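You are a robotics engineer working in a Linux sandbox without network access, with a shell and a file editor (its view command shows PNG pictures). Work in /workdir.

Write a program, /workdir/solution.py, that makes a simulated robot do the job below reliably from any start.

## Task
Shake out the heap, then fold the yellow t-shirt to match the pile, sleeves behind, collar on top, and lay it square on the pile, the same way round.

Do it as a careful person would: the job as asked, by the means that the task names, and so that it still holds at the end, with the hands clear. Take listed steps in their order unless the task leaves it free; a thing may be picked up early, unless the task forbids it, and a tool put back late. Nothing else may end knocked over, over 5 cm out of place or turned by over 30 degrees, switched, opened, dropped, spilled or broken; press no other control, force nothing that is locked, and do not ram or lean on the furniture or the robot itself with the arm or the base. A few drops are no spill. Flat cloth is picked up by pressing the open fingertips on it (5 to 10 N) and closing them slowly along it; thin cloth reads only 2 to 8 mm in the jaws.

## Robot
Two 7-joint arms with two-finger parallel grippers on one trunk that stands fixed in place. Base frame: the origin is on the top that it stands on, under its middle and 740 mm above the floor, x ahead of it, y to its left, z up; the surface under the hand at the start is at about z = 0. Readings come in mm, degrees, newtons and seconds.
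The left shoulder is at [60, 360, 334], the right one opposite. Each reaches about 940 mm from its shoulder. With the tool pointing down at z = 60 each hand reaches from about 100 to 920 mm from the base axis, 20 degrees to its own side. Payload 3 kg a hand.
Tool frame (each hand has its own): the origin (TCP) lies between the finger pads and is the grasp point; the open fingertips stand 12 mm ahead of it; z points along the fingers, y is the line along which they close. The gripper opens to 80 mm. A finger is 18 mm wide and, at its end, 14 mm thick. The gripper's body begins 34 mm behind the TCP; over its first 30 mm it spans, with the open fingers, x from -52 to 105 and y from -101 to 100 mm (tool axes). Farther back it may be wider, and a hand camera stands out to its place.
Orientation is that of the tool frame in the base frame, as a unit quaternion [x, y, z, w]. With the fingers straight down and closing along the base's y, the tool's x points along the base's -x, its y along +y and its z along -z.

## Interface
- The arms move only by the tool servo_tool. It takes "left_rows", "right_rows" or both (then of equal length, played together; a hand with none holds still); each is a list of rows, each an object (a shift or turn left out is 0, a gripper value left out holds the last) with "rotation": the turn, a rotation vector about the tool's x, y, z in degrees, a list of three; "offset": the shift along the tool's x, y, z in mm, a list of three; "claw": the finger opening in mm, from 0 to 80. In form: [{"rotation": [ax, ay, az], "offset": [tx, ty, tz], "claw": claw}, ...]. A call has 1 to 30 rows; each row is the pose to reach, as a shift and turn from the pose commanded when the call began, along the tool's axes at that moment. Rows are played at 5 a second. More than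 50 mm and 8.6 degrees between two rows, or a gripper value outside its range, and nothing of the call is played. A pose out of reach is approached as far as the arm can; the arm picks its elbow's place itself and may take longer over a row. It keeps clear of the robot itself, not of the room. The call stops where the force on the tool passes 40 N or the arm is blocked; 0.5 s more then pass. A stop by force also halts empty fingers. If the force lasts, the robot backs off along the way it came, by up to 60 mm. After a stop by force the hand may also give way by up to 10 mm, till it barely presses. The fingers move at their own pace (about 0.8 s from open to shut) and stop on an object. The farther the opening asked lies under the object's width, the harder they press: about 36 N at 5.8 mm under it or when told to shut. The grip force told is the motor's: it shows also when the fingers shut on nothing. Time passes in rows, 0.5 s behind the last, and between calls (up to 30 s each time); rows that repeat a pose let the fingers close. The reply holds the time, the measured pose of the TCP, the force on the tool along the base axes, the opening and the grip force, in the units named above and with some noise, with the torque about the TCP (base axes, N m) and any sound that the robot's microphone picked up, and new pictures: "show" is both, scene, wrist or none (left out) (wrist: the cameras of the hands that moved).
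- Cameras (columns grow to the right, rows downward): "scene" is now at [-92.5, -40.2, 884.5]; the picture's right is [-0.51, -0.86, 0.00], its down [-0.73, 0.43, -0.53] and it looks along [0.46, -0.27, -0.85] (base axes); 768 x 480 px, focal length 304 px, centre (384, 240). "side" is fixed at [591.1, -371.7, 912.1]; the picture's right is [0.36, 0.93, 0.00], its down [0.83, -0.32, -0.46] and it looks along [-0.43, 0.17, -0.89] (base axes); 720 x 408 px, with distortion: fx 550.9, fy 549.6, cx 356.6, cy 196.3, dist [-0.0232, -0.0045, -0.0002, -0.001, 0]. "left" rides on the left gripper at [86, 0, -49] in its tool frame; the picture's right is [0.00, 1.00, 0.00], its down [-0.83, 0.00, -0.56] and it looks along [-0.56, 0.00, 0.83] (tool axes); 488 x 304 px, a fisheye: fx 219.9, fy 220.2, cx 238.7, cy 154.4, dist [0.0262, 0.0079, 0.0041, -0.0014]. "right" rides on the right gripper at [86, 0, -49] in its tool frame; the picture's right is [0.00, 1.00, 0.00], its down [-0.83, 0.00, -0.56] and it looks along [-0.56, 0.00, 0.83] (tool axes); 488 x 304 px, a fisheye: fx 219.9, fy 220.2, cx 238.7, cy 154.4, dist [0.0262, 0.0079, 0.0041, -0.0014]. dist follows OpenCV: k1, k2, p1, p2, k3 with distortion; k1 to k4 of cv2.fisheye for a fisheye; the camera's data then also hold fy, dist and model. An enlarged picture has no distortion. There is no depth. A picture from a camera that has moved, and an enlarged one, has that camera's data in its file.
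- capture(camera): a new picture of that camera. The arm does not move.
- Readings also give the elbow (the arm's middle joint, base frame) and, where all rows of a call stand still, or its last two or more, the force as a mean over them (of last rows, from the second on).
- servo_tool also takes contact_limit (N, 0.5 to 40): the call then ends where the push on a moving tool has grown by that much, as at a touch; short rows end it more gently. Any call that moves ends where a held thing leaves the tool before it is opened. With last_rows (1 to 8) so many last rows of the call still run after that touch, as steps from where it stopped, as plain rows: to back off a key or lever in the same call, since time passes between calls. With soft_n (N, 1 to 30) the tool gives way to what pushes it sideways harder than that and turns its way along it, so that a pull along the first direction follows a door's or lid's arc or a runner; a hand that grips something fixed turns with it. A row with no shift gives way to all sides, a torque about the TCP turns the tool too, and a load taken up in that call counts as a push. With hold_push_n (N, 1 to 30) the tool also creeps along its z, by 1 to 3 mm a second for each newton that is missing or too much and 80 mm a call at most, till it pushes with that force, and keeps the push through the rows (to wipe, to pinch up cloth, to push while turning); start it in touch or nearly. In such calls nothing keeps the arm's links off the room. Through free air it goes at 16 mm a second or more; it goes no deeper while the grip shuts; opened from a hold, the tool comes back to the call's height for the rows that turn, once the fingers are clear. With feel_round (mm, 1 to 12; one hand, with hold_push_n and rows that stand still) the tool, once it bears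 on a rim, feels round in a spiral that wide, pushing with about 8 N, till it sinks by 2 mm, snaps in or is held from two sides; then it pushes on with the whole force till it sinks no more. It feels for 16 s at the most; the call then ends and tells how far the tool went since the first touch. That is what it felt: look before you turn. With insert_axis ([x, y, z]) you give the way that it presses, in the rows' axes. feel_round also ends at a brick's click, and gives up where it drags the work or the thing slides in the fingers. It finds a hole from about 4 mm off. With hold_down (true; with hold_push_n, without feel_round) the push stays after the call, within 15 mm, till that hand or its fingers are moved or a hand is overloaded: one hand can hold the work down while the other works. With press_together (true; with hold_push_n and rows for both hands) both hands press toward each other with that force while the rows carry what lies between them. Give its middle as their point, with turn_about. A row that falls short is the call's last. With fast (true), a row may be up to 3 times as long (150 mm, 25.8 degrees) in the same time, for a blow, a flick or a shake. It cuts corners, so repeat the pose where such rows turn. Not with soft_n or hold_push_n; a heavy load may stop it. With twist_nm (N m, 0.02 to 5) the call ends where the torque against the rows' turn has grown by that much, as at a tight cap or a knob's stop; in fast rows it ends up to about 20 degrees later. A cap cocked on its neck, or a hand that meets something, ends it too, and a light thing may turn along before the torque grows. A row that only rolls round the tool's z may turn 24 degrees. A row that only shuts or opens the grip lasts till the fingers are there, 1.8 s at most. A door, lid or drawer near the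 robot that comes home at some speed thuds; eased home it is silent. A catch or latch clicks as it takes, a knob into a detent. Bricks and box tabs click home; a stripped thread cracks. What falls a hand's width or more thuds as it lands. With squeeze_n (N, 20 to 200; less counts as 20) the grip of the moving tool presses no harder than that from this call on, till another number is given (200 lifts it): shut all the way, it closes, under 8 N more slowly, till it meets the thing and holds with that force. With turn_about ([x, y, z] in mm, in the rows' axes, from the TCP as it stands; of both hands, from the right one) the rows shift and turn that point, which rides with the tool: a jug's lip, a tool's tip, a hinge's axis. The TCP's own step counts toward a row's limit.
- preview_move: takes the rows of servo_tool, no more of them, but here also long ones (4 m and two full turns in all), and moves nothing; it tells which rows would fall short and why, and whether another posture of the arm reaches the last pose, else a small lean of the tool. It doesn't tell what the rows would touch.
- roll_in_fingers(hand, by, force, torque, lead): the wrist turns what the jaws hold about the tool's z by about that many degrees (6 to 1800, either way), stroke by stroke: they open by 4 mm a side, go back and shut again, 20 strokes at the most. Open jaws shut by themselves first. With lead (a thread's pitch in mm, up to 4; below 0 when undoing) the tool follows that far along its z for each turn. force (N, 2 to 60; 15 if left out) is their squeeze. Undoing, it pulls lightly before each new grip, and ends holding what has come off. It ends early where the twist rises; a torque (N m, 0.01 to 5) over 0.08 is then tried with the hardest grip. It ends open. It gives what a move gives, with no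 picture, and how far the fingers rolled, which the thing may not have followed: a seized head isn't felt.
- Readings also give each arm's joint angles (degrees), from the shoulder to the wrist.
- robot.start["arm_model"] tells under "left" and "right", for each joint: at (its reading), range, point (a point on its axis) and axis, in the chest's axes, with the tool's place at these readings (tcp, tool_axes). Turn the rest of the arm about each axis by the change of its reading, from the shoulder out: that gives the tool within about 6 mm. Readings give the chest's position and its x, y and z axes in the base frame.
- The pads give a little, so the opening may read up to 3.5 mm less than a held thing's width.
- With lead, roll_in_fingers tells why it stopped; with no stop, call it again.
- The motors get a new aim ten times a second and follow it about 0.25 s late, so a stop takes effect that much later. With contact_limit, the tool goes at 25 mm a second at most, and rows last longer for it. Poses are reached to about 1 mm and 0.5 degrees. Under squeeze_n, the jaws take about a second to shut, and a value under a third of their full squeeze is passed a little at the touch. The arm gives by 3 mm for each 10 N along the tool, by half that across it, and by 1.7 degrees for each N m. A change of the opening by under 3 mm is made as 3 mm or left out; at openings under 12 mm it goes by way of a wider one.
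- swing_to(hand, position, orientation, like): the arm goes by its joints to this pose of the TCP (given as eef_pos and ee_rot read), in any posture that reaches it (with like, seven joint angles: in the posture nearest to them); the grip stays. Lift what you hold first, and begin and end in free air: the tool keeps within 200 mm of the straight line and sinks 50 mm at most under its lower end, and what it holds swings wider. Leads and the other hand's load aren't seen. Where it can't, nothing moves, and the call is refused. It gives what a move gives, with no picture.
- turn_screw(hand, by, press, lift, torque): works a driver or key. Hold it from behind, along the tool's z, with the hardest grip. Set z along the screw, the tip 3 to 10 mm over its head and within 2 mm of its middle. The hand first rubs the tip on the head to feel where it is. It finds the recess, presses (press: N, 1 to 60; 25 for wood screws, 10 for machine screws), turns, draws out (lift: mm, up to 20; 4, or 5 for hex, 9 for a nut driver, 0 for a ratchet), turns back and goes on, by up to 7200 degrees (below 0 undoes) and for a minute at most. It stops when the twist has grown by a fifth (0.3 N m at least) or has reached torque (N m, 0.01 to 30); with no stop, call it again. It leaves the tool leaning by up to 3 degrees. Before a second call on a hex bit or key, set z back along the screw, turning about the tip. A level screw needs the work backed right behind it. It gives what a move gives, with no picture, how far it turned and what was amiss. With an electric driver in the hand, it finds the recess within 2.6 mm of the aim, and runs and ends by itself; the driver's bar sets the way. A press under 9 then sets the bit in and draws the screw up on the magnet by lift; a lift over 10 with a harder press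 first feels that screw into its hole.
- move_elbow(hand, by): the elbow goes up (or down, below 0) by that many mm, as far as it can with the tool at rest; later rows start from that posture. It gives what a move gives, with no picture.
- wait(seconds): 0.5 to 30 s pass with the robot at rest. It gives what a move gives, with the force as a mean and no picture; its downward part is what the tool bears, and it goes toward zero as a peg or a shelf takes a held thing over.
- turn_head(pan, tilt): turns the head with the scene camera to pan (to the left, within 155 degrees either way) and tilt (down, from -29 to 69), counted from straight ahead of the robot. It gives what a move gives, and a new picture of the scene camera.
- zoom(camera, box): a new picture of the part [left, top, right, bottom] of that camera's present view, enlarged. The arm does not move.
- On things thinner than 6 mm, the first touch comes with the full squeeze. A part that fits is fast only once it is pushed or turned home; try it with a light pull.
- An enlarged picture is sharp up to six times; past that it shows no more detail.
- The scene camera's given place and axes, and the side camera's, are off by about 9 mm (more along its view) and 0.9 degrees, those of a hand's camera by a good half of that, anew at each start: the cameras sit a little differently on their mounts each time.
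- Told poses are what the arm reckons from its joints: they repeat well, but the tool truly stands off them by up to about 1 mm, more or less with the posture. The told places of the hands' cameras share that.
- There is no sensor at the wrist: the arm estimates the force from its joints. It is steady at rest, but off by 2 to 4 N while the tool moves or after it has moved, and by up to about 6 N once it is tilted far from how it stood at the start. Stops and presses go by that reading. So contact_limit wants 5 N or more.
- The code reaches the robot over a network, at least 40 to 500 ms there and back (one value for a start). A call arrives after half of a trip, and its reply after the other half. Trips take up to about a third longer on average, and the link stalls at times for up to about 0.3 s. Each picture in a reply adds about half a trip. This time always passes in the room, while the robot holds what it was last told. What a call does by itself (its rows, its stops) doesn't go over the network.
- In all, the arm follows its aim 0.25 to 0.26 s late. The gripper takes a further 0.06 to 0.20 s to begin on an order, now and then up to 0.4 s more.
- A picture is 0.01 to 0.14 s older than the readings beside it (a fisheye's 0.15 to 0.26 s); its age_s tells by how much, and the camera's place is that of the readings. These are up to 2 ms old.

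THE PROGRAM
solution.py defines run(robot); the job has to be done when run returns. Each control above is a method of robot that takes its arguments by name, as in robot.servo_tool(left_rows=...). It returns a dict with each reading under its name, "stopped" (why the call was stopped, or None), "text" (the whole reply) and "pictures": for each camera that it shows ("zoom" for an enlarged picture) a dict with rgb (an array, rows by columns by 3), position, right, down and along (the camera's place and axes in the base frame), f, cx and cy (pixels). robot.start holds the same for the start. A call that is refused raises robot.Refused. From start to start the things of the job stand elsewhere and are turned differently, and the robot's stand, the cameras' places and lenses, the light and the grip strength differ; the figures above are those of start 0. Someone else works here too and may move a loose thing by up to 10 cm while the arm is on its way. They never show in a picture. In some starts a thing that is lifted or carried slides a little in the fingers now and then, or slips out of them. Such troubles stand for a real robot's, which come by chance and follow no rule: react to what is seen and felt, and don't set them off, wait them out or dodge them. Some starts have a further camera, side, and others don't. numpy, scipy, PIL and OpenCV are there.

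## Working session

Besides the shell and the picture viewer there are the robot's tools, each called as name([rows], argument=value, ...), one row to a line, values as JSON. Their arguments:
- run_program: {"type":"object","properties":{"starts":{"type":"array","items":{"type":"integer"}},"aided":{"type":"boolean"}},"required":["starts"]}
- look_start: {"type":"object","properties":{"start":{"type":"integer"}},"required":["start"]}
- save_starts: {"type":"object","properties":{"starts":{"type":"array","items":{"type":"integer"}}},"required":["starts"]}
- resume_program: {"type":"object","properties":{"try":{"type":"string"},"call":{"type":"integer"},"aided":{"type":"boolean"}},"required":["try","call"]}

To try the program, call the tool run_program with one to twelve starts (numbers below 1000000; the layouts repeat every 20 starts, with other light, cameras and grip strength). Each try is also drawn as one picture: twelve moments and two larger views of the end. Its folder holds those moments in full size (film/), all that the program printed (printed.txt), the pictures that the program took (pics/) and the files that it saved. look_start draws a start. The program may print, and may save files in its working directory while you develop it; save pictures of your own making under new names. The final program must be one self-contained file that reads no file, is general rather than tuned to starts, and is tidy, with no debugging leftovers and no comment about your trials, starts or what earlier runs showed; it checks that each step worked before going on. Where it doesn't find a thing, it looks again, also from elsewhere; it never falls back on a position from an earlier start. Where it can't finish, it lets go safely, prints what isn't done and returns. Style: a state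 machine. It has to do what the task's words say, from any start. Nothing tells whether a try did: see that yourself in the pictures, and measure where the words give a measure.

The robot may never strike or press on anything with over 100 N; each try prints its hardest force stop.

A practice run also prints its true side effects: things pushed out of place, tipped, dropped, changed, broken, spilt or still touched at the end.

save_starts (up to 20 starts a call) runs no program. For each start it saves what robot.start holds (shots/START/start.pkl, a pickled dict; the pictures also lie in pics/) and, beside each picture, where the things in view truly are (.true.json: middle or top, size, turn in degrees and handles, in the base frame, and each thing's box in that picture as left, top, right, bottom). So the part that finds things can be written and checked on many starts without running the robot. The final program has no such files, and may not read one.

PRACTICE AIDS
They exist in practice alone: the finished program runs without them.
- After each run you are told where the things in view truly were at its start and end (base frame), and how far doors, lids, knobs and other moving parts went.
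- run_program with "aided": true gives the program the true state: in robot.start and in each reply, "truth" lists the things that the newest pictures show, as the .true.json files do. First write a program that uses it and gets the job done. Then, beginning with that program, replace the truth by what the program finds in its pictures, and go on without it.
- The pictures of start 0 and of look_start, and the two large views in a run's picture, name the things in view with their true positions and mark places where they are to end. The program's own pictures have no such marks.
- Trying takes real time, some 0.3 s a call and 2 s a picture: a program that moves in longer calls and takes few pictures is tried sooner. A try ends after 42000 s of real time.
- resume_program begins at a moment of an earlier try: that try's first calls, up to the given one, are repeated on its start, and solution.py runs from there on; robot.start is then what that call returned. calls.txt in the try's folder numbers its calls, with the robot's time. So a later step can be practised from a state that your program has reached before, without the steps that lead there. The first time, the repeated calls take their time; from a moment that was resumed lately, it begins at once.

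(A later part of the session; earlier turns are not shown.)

View /tmp/a.png

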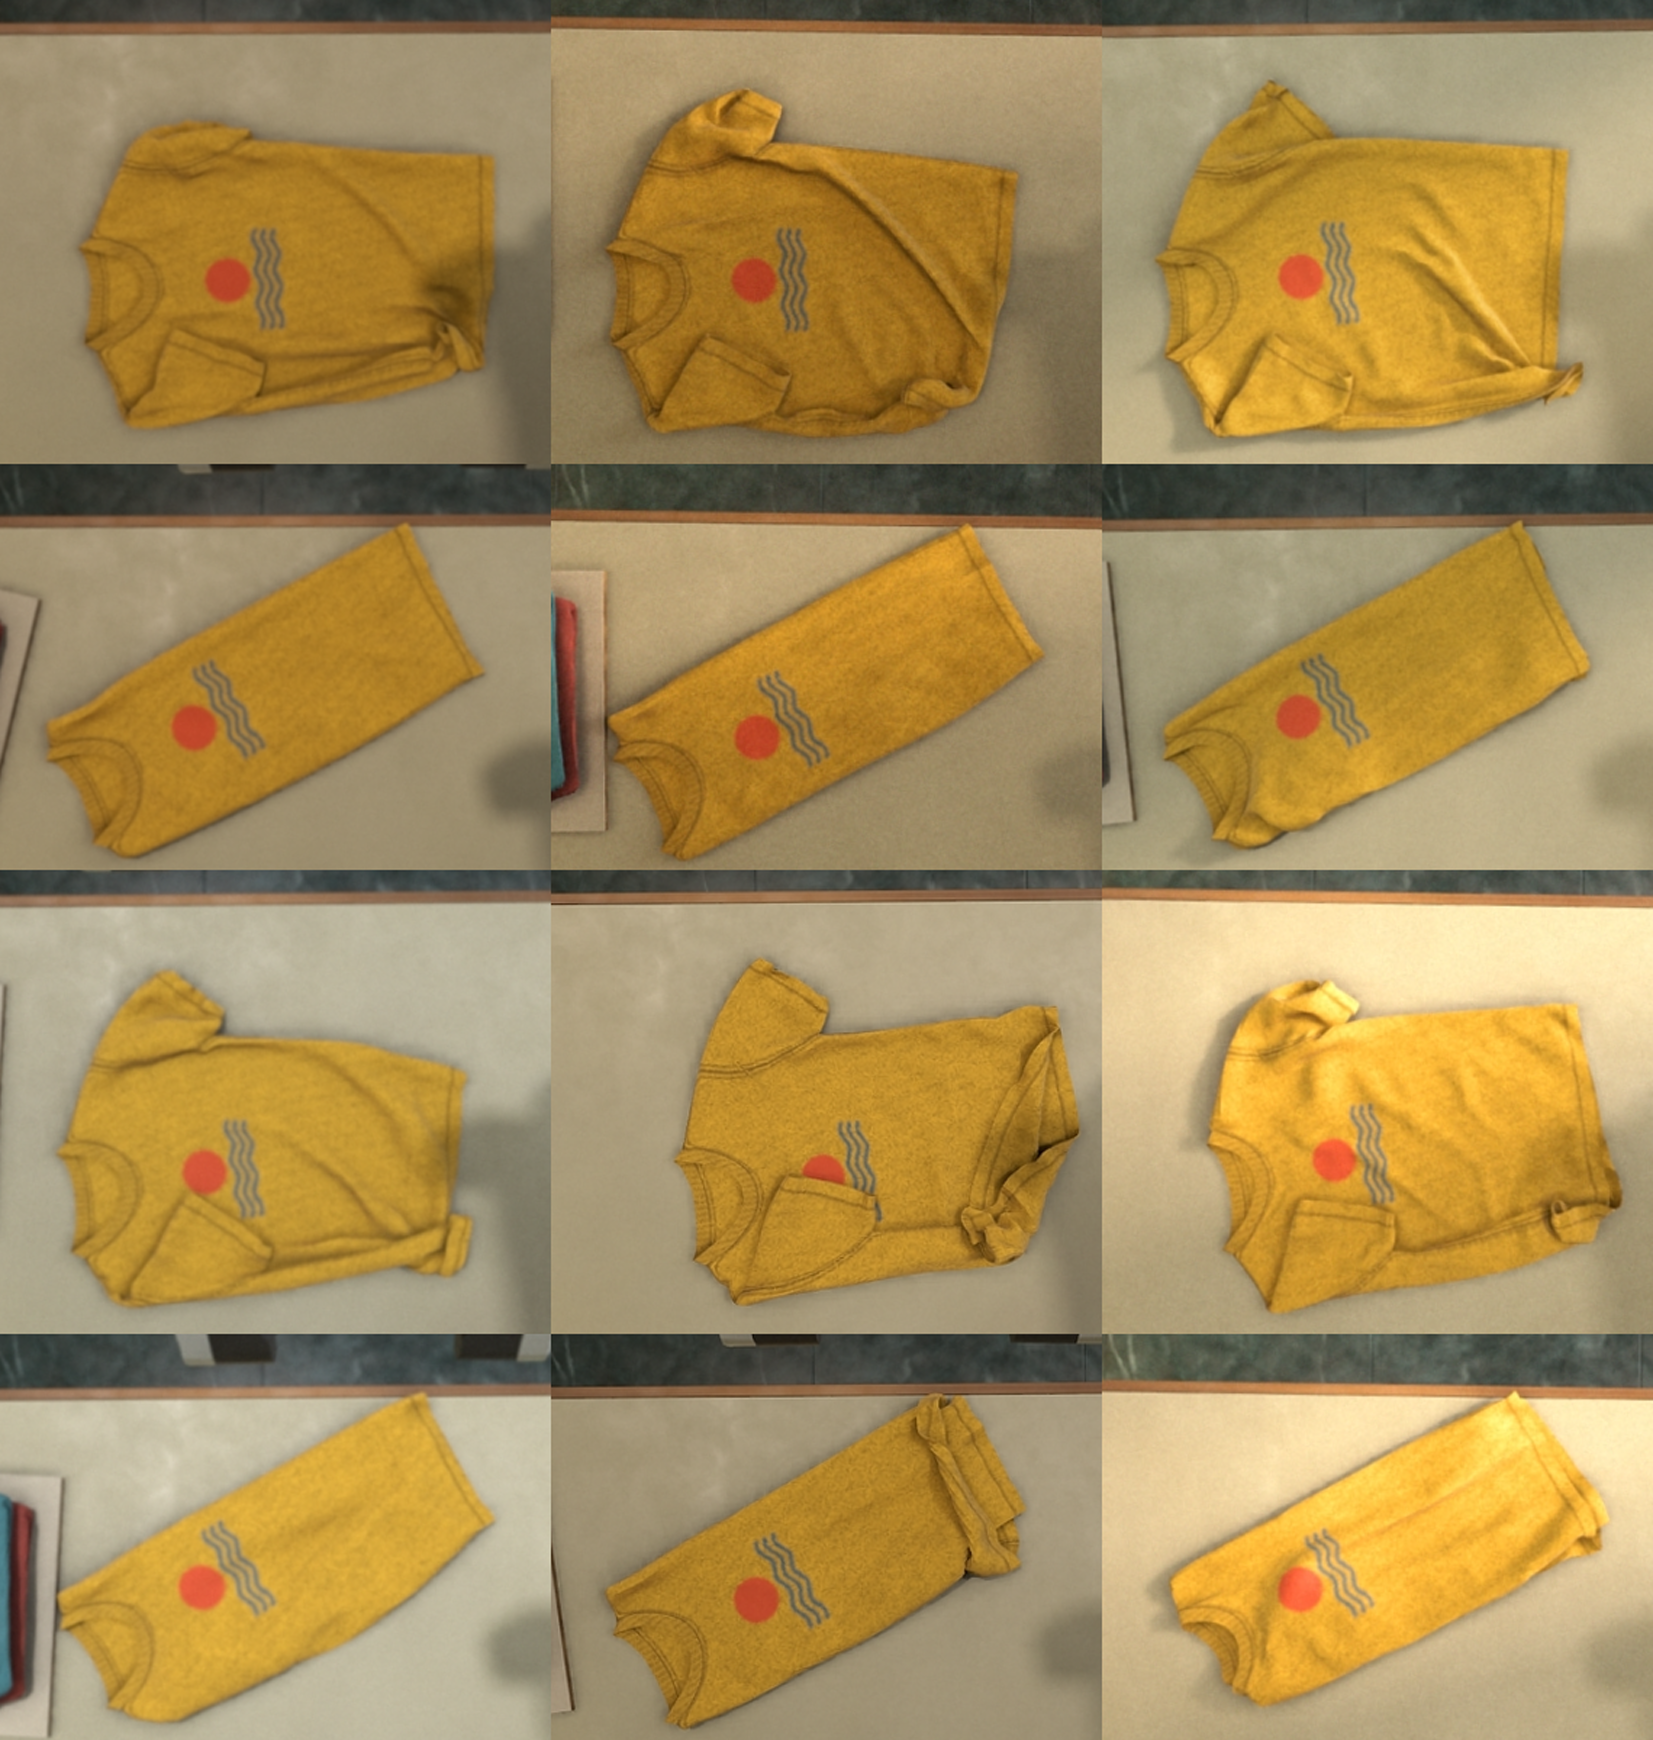

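```bash
cd /workdir
cat > dev/pinches.py <<'E'
import re,sys,glob
for d in sorted(glob.glob(f"runs/{sys.argv[1]}_start*")):
    hold=None;prev=None;out=[]
    for l in open(d+"/log.txt").read().splitlines():
        if l.startswith("   ->"): hold=l[6:].split(" [")[0]
        m=re.match(r"\s+servo_tool r(\d+) s(\d+) l\[(.*?)\] w([\d.]+) f\[(.*?)\] .*? r\[(.*?)\] w([\d.]+) f\[(.*?)\]",l)
        if m:
            cur=(int(m[1]),int(m[2]),eval(m[3]),float(m[4]),eval(m[6]),float(m[7]),eval(m[5])[2],eval(m[8])[2])
            if prev and 19<=prev[4][2]<=23 and prev[5]>24 and (cur[4][2]<19 or cur[5]<20 or "stopped" in l):
                two=prev[2][2]<30
                out.append("%s[o%d dt%d %sR%.1f/%d z%d%s]"%(hold,prev[5]+.5,cur[1]-prev[1],"L%.1f/%d "%(cur[3],cur[6]) if two else "",cur[5],cur[7],cur[4][2]," STOP" if "stopped" in l else ""))
            prev=cur
    print(d[9:]," ".join(out))
E
python3 dev/pinches.py 017; grep -h -B2 -A1 "passed its limit" runs/017_start1[89]/log.txt | grep servo | cut -c1-200; grep -h -B4 "fell short" runs/017_start17/log.txt | cut -c1-220 | grep -v "^[a-z]"; cat dev/t_opt.py
```

```text
start10 point[o34 dt7 R6.7/10 z18] ends[o34 dt6 L4.3/9 R6.5/9 z14] side[o34 dt7 L3.1/9 R2.3/9 z17] fold line[o34 dt6 L5.2/8 R5.2/10 z15] middle[o38 dt7 L4.1/9 R6.7/8 z17]
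start11 point[o34 dt6 R4.7/8 z18] ends[o34 dt7 L4.3/10 R6.5/9 z16] side[o34 dt7 L2.2/11 R7.1/9 z16] fold line[o34 dt7 L6.8/10 R2.5/3 z15] middle[o38 dt3 L5.3/10 R3.7/10 z17]
start12 point[o34 dt2 R5.3/10 z20] ends[o34 dt6 L6.6/10 R6.3/9 z16] point[o34 dt7 R6.5/11 z20] ends[o34 dt6 L7.5/9 R3.9/9 z16] point[o34 dt7 R6.1/10 z16]
start13 ends[o34 dt7 L7.6/9 R4.4/10 z17] point[o35 dt6 R5.3/9 z17] ends[o34 dt7 L5.1/9 R3.9/20 z14] sleeves[o34 dt3 L3.5/9 R3.2/9 z15]
start15 point[o34 dt3 R4.7/7 z15] ends[o34 dt7 L5.9/9 R3.5/8 z15] diagonal[o34 dt3 L5.5/9 R3.1/8 z14] point[o34 dt2 R5.1/7 z16] ends[o34 dt6 L5.1/10 R3.9/8 z15] side[o34 dt2 L2.3/9 R3.1/9 z16] fold line[o34 dt3 L3.5/10 R3.1/5 z15] middle[o38 dt3 L5.5/8 R5.1/9 z16]
start17 point[o34 dt7 R5.5/9 z15] ends[o34 dt6 L6.4/9 R3.4/9 z17] point[o34 dt7 R4.6/9 z16] ends[o34 dt7 L4.4/10 R5.6/9 z16] side[o39 dt3 L3.5/8 R4.4/5 z18] fold line[o34 dt5 L3.4/10 R2.4/11 z15] middle[o38 dt3 L3.3/11 R3.6/22 z15]
start18 point[o34 dt6 R3.2/8 z16] point[o34 dt7 R6.8/9 z16] point[o34 dt7 R6.4/9 z15] ends[o34 dt6 L7.2/9 R4.8/9 z16] ends[o39 dt6 L4.8/1 R3.6/2 z16 STOP]
start19 point[o34 dt3 R4.5/11 z20] ends[o34 dt6 L7.4/2 R3.4/3 z16 STOP] ends[o39 dt6 L6.4/7 R4.3/4 z17] side[o34 dt7 L4.2/8 R4.3/8 z16] side[o34 dt6 L3.4/9 R6.6/8 z15] side[o34 dt6 L5.0/9 R5.0/9 z16] fold line[o34 dt6 L3.8/4 R2.9/2 z16 STOP] fold line[o39 dt3 L3.5/7 R4.2/9 z16] middle[o38 dt2 L6.1/10 R2.7/9 z16]
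start21 point[o34 dt6 R5.5/8 z17] ends[o34 dt3 L1.7/9 R3.1/8 z17] point[o34 dt6 R7.7/9 z19] ends[o34 dt7 L3.6/10 R6.7/9 z16]
start22 point[o34 dt7 R6.4/9 z15] ends[o34 dt7 L4.2/9 R3.2/10 z16] diagonal[o34 dt3 L4.7/9 R3.2/8 z15] point[o34 dt3 R5.2/9 z17] ends[o34 dt3 L4.8/9 R4.3/9 z18] point[o34 dt2 R4.0/9 z18]
start24 point[o34 dt7 R7.0/11 z20] ends[o34 dt7 L5.4/10 R6.2/9 z16] side[o34 dt6 L4.6/9 R5.1/10 z17] fold line[o34 dt7 L4.3/9 R3.0/9 z15] middle[o38 dt3 L4.3/9 R3.5/12 z17]
start36 point[o34 dt3 R4.7/10 z19] ends[o34 dt7 L5.8/9 R4.7/9 z16] side[o34 dt7 L2.2/9 R6.1/9 z16] fold line[o34 dt7 L3.1/9 R3.2/3 z16] middle[o38 dt3 L3.8/10 R4.3/8 z17]
  servo_tool r4232 s213 l[427,-143,21] w38.8 f[0,0,1] q[56,44,0] el[218,129,502] r[383,-572,21] w39.2 f[2,-1,-1] q[-33,20,0] el[215,-460,604] 
  servo_tool r4453 s219 l[429,-143,17] w4.8 f[-1,0,1] q[56,45,0] el[220,129,500] r[384,-572,16] w3.6 f[0,-1,2] q[-33,21,0] el[220,-463,600] stopped in row 5 (right hand): the force on the tool passed 
  servo_tool r1009 s90 l[430,-140,22] w34.4 f[1,-1,1] q[55,44,-1] el[219,130,503] r[388,-546,20] w34.4 f[-2,-1,0] q[-28,19,0] el[220,-446,605] 
  servo_tool r1295 s96 l[431,-141,18] w7.4 f[-1,0,2] q[55,45,0] el[221,130,501] r[389,-546,16] w3.4 f[-1,-2,3] q[-27,20,-2] el[226,-447,602] stopped in row 5 (right hand): the force on the tool passed
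  servo_tool r4691 s306 l[373,-157,21] w34.2 f[2,0,1] q[59,42,1] el[199,125,513] r[458,-499,21] w33.8 f[-1,2,1] q[-20,22,0] el[244,-426,596] 
  servo_tool r4806 s312 l[374,-156,17] w3.8 f[-1,0,4] q[59,42,1] el[200,124,511] r[458,-500,16] w2.9 f[-1,0,2] q[-20,23,1] el[248,-428,592] stopped in row 5 (right hand): the force on the tool passed 
TROUBLE a hand fell short of its goal
"""python3 dev/t_opt.py RUN start.look[:last] ... : what the present policy would choose on saved top views."""
import sys,glob,json,time,numpy as np,cv2,io,os,types
sys.path.insert(0,'/workdir/dev')
import main as M
os.makedirs('/tmp/w',exist_ok=True); os.chdir('/tmp/w')
def view(run,n,k):
    d=f'/workdir/runs/{run}_start{n}'; v=M.TopView.__new__(M.TopView); v.origin=np.array(json.load(open(f'{d}/top_{k:02d}.json'))['origin'])
    rgb=cv2.imread(f'{d}/top_{k:02d}.png')[:,:,::-1].copy(); org=v.origin
    def resample(c,h):
        v.origin=org; v.places=org-1.5*np.moveaxis(np.mgrid[:420,:534],0,-1); return rgb
    v.resample=resample; M.TopView.__init__(v,types.SimpleNamespace(position=[0,org[1]-400]),5); return v
if __name__=='__main__':
    ims=[]
    for a in sys.argv[2:]:
        a,_,last=a.partition(':'); n,k=map(int,a.split('.')); M.LOG=io.StringIO()
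        job=M.Job(types.SimpleNamespace(start={})); job.border=-70; job.pile=types.SimpleNamespace(width=181,length=221); job.variant=int(os.environ.get('V',0))
        job.history=[last.replace('_',' ')] if last else []
        v=view(sys.argv[1],n,k); job.view=lambda *a:v; job.arms.t0=time.time(); job.inspect(); o=job.outline
        im=np.clip(v.rgb*(230/np.percentile(v.rgb,99)),0,255).astype(np.uint8)
        px=lambda q:tuple(((v.origin-q)/1.5)[::-1].round().astype(int).tolist())
        sc,an,org=json.load(open('fit_00.json'))
        cv2.polylines(im,[np.array([px(q) for q in np.vstack([M.PATTERN,M.PATTERN[::-1]*[-1,1]])@M.turn_matrix(an).T+org])],True,(0,0,255),1)
        g=job.grips; yaw=M.bearing(g[0]-g[1]) if len(g)>1 else M.bearing(g[0]-M.BASE['right'])
        for q,c in zip(g[::-1],((255,0,0),(0,160,0))):
            f=o.foothold(q,yaw); cv2.circle(im,px(q),2,(0,0,0),-1)
            for sg in(-1,1): cv2.circle(im,px(f+sg*20*M.direction(yaw+90)),5,c,-1)
        cv2.putText(im,'%s %s %d'%(a,job.hold,sc),(5,30),0,1,(255,255,255),2)
        ims.append(cv2.resize(im,None,fx=.6,fy=.6,interpolation=cv2.INTER_AREA))
        if os.environ.get('LOG'): print(a,M.LOG.getvalue())
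    ims+=[np.zeros_like(ims[0])]*(-len(ims)%6)
    cv2.imwrite('/tmp/a.png',np.vstack([np.hstack(ims[i:i+6]) for i in range(0,len(ims),6)])[:,:,::-1])
```

```bash
cd /workdir; python3 - <<'E'
import glob,re,numpy as np
# after each move: which true corner lies at the release points, the taut span, the match
for run in ('011','017'):
  for d in sorted(glob.glob(f'runs/{run}_start*')):
    L=open(d+'/log.txt').read().splitlines(); last=None; out=[]
    for i,l in enumerate(L):
        if l.startswith('   ->'): last=l[6:].split(' [')[0]
        if l.startswith('TROUBLE'): last=None
        if l.startswith('look ') and last in('ends','diagonal','sleeves'):
            t=eval(l.split(' ',2)[2])
            if not t: continue
            sv=[x for x in L[:i] if x.startswith('  servo_tool')][-2]
            p=[np.array(eval(x)) for x in re.findall(r' [lr](\[.*?\]) w',sv)]
            names=dict(zip(['H1','H2','T1','T2','N'],t[0][0]+[t[0][1]]))
            near=[min(names,key=lambda n:np.linalg.norm(np.array(names[n][:2])-q[:2])) for q in p]
            dist=[int(np.linalg.norm(np.array(names[n][:2])-q[:2])) for n,q in zip(near,p)]
            m=[x for x in L[i:i+4] if x.startswith('   match')]
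            nxt=[x for x in L[i:i+5] if x.startswith('   ->')]
            print(d[5:],l.split()[1],last,near,dist,'span',int(np.linalg.norm(p[0]-p[1])),'R',p[1][:2],' '.join(m[0].split()[1:6]) if m else '',nxt[0][6:].split(' [')[0] if nxt else '')
E
```

```text
011_start0 3 ends ['T1', 'H1'] [88, 52] span 480 R [ 296 -581] 869 angle -38 [156, -543] side
011_start1 3 ends ['T1', 'H1'] [25, 69] span 384 R [ 293 -575] 1032 angle -36 [207, -567] side
011_start1 8 ends ['N', 'H1'] [78, 47] span 397 R [ 294 -580] 903 angle 8 [351, -546] side
011_start14 3 ends ['T1', 'H1'] [34, 27] span 434 R [ 292 -535] 720 angle -22 [201, -532] side
011_start16 3 ends ['T1', 'H1'] [46, 18] span 500 R [ 298 -601] 1070 angle -38 [166, -524] side
011_start2 3 ends ['T1', 'T2'] [29, 32] span 467 R [ 294 -570] 1127 angle 93 [531, -287] diagonal
011_start2 4 diagonal ['T1', 'H1'] [18, 8] span 484 R [ 297 -585] 734 angle -43 [134, -498] side
011_start3 3 ends ['T1', 'H1'] [5, 25] span 478 R [ 296 -581] 709 angle -38 [140, -526] side
011_start3 6 ends ['H1', 'N'] [37, 81] span 466 R [ 296 -568] 460 angle 11 [259, -567] point
011_start4 3 ends ['T1', 'H1'] [15, 22] span 501 R [ 299 -602] 1027 angle -46 [145, -486] side
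011_start5 3 ends ['T1', 'T2'] [44, 3] span 439 R [ 293 -543] 1115 angle 101 [530, -244] diagonal
011_start5 4 diagonal ['T1', 'H1'] [102, 45] span 474 R [ 296 -576] 772 angle -37 [158, -515] side
011_start5 8 ends ['T2', 'H2'] [47, 13] span 410 R [ 290 -511] 717 angle -36 [160, -459] side
011_start6 3 ends ['T1', 'H1'] [39, 11] span 500 R [ 298 -603] 831 angle -37 [142, -522] side
011_start7 3 ends ['N', 'H1'] [83, 3] span 351 R [ 288 -558] 438 angle 76 [656, -445] point
011_start7 5 ends ['T1', 'H1'] [56, 12] span 479 R [ 297 -580] 730 angle -39 [118, -490] side
011_start8 3 ends ['T1', 'H1'] [26, 37] span 501 R [ 300 -604] 1009 angle -50 [130, -457] side
011_start9 6 ends ['T1', 'H1'] [29, 22] span 449 R [ 293 -550] 493 angle 56 [370, -406] point
017_start10 3 ends ['T1', 'H1'] [9, 28] span 489 R [ 297 -591] 788 angle -34 [148, -507] side
017_start11 3 ends ['T1', 'H1'] [8, 14] span 471 R [ 297 -572] 822 angle -42 [128, -488] side
017_start12 3 ends ['T1', 'T2'] [32, 22] span 394 R [ 293 -580] 883 angle 86 [503, -416] point
017_start12 5 ends ['T1', 'H1'] [15, 27] span 433 R [ 292 -535] 515 angle 64 [400, -414] point
017_start13 3 ends ['N', 'H2'] [92, 24] span 318 R [ 286 -542] 454 angle -18 [144, -553] point
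017_start13 5 ends ['H2', 'T2'] [32, 24] span 458 R [ 295 -560] 951 angle -109 [70, -246] sleeves
017_start13 6 sleeves ['T1', 'T2'] [19, 24] span 456 R [ 294 -559] 1008 angle 98 [529, -285] diagonal
017_start15 3 ends ['T1', 'T2'] [22, 40] span 464 R [ 296 -565] 1092 angle 97 [524, -265] diagonal
017_start15 4 diagonal ['T1', 'H1'] [20, 36] span 490 R [ 297 -593] 456 angle -21 [166, -576] point
017_start15 6 ends ['T1', 'H1'] [12, 5] span 492 R [ 299 -594] 886 angle -35 [150, -514] side
017_start17 3 ends ['T1', 'H1'] [40, 7] span 459 R [ 297 -560] 670 angle -41 [97, -478] point
017_start17 5 ends ['T1', 'H1'] [29, 13] span 470 R [ 296 -570] 734 angle -43 [112, -495] side
017_start19 4 ends ['T1', 'H1'] [39, 30] span 470 R [ 296 -572] 939 angle -35 [171, -529] side
017_start21 4 ends ['N', 'H1'] [18, 48] span 497 R [ 298 -599] 445 angle 134 [399, -325] point
017_start21 6 ends ['N', 'H2'] [37, 35] span 445 R [ 292 -546] 449 angle 1 [242, -545] point
017_start22 3 ends ['T1', 'T2'] [50, 42] span 455 R [ 294 -558] 1093 angle 106 [532, -272] diagonal
017_start22 4 diagonal ['T1', 'H1'] [42, 28] span 476 R [ 297 -578] 671 angle -34 [150, -537] point
017_start22 6 ends ['H1', 'N'] [1, 56] span 475 R [ 296 -576] 661 angle 156 [339, -190] point
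017_start24 3 ends ['T1', 'H1'] [3, 32] span 426 R [ 292 -528] 755 angle -47 [123, -485] side
017_start36 3 ends ['T1', 'H1'] [53, 21] span 433 R [ 292 -537] 774 angle -30 [170, -498] side
```

```bash
cd /workdir; ls; ls dev runs | head -150; wc -l dev/main.py
```

```text
dev
pics
runs
shots
solution.py
start0
dev:
base.py
build.py
cal.py
dry.py
dry2.py
e1.py
e12.py
e13.py
e2.py
e3.py
e4.py
e5.py
e6.py
fake.py
fit.py
main.py
main_011.py
mkexp.py
pairs.py
pinches.py
sheet.py
snaps.py
strips.py
t_exp.py
t_land.py
t_move.py
t_opt.py
t_pile.py
t_vis.py
util.py

runs:
002_start0
003_start0
003_start1
004_start0
004_start1
004_start14
004_start15
004_start3
004_start6
005_start0
006_start0
006_start1
006_start14
006_start15
006_start2
006_start3
006_start4
006_start5
006_start6
006_start7
006_start8
006_start9
007_start14
007_start2
007_start7
007_start9
008_start1
008_start14
008_start16
008_start2
008_start3
008_start7
008_start8
008_start9
009_start14
009_start16
009_start2
009_start7
009_start8
009_start9
010_start0
010_start1
010_start14
010_start16
010_start2
010_start3
010_start4
010_start5
010_start6
010_start7
010_start8
010_start9
011_start0
011_start1
011_start14
011_start16
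011_start2
011_start3
011_start4
011_start5
011_start6
011_start7
011_start8
011_start9
012_start4
013_start14
014_start4
015_start14
015_start16
015_start2
015_start7
015_start8
015_start9
016_start0
016_start1
016_start10
016_start11
016_start12
016_start13
016_start3
016_start4
016_start6
016_start8
017_start10
017_start11
017_start12
017_start13
017_start15
017_start17
017_start18
017_start19
017_start21
017_start22
017_start24
017_start36
924 dev/main.py
```

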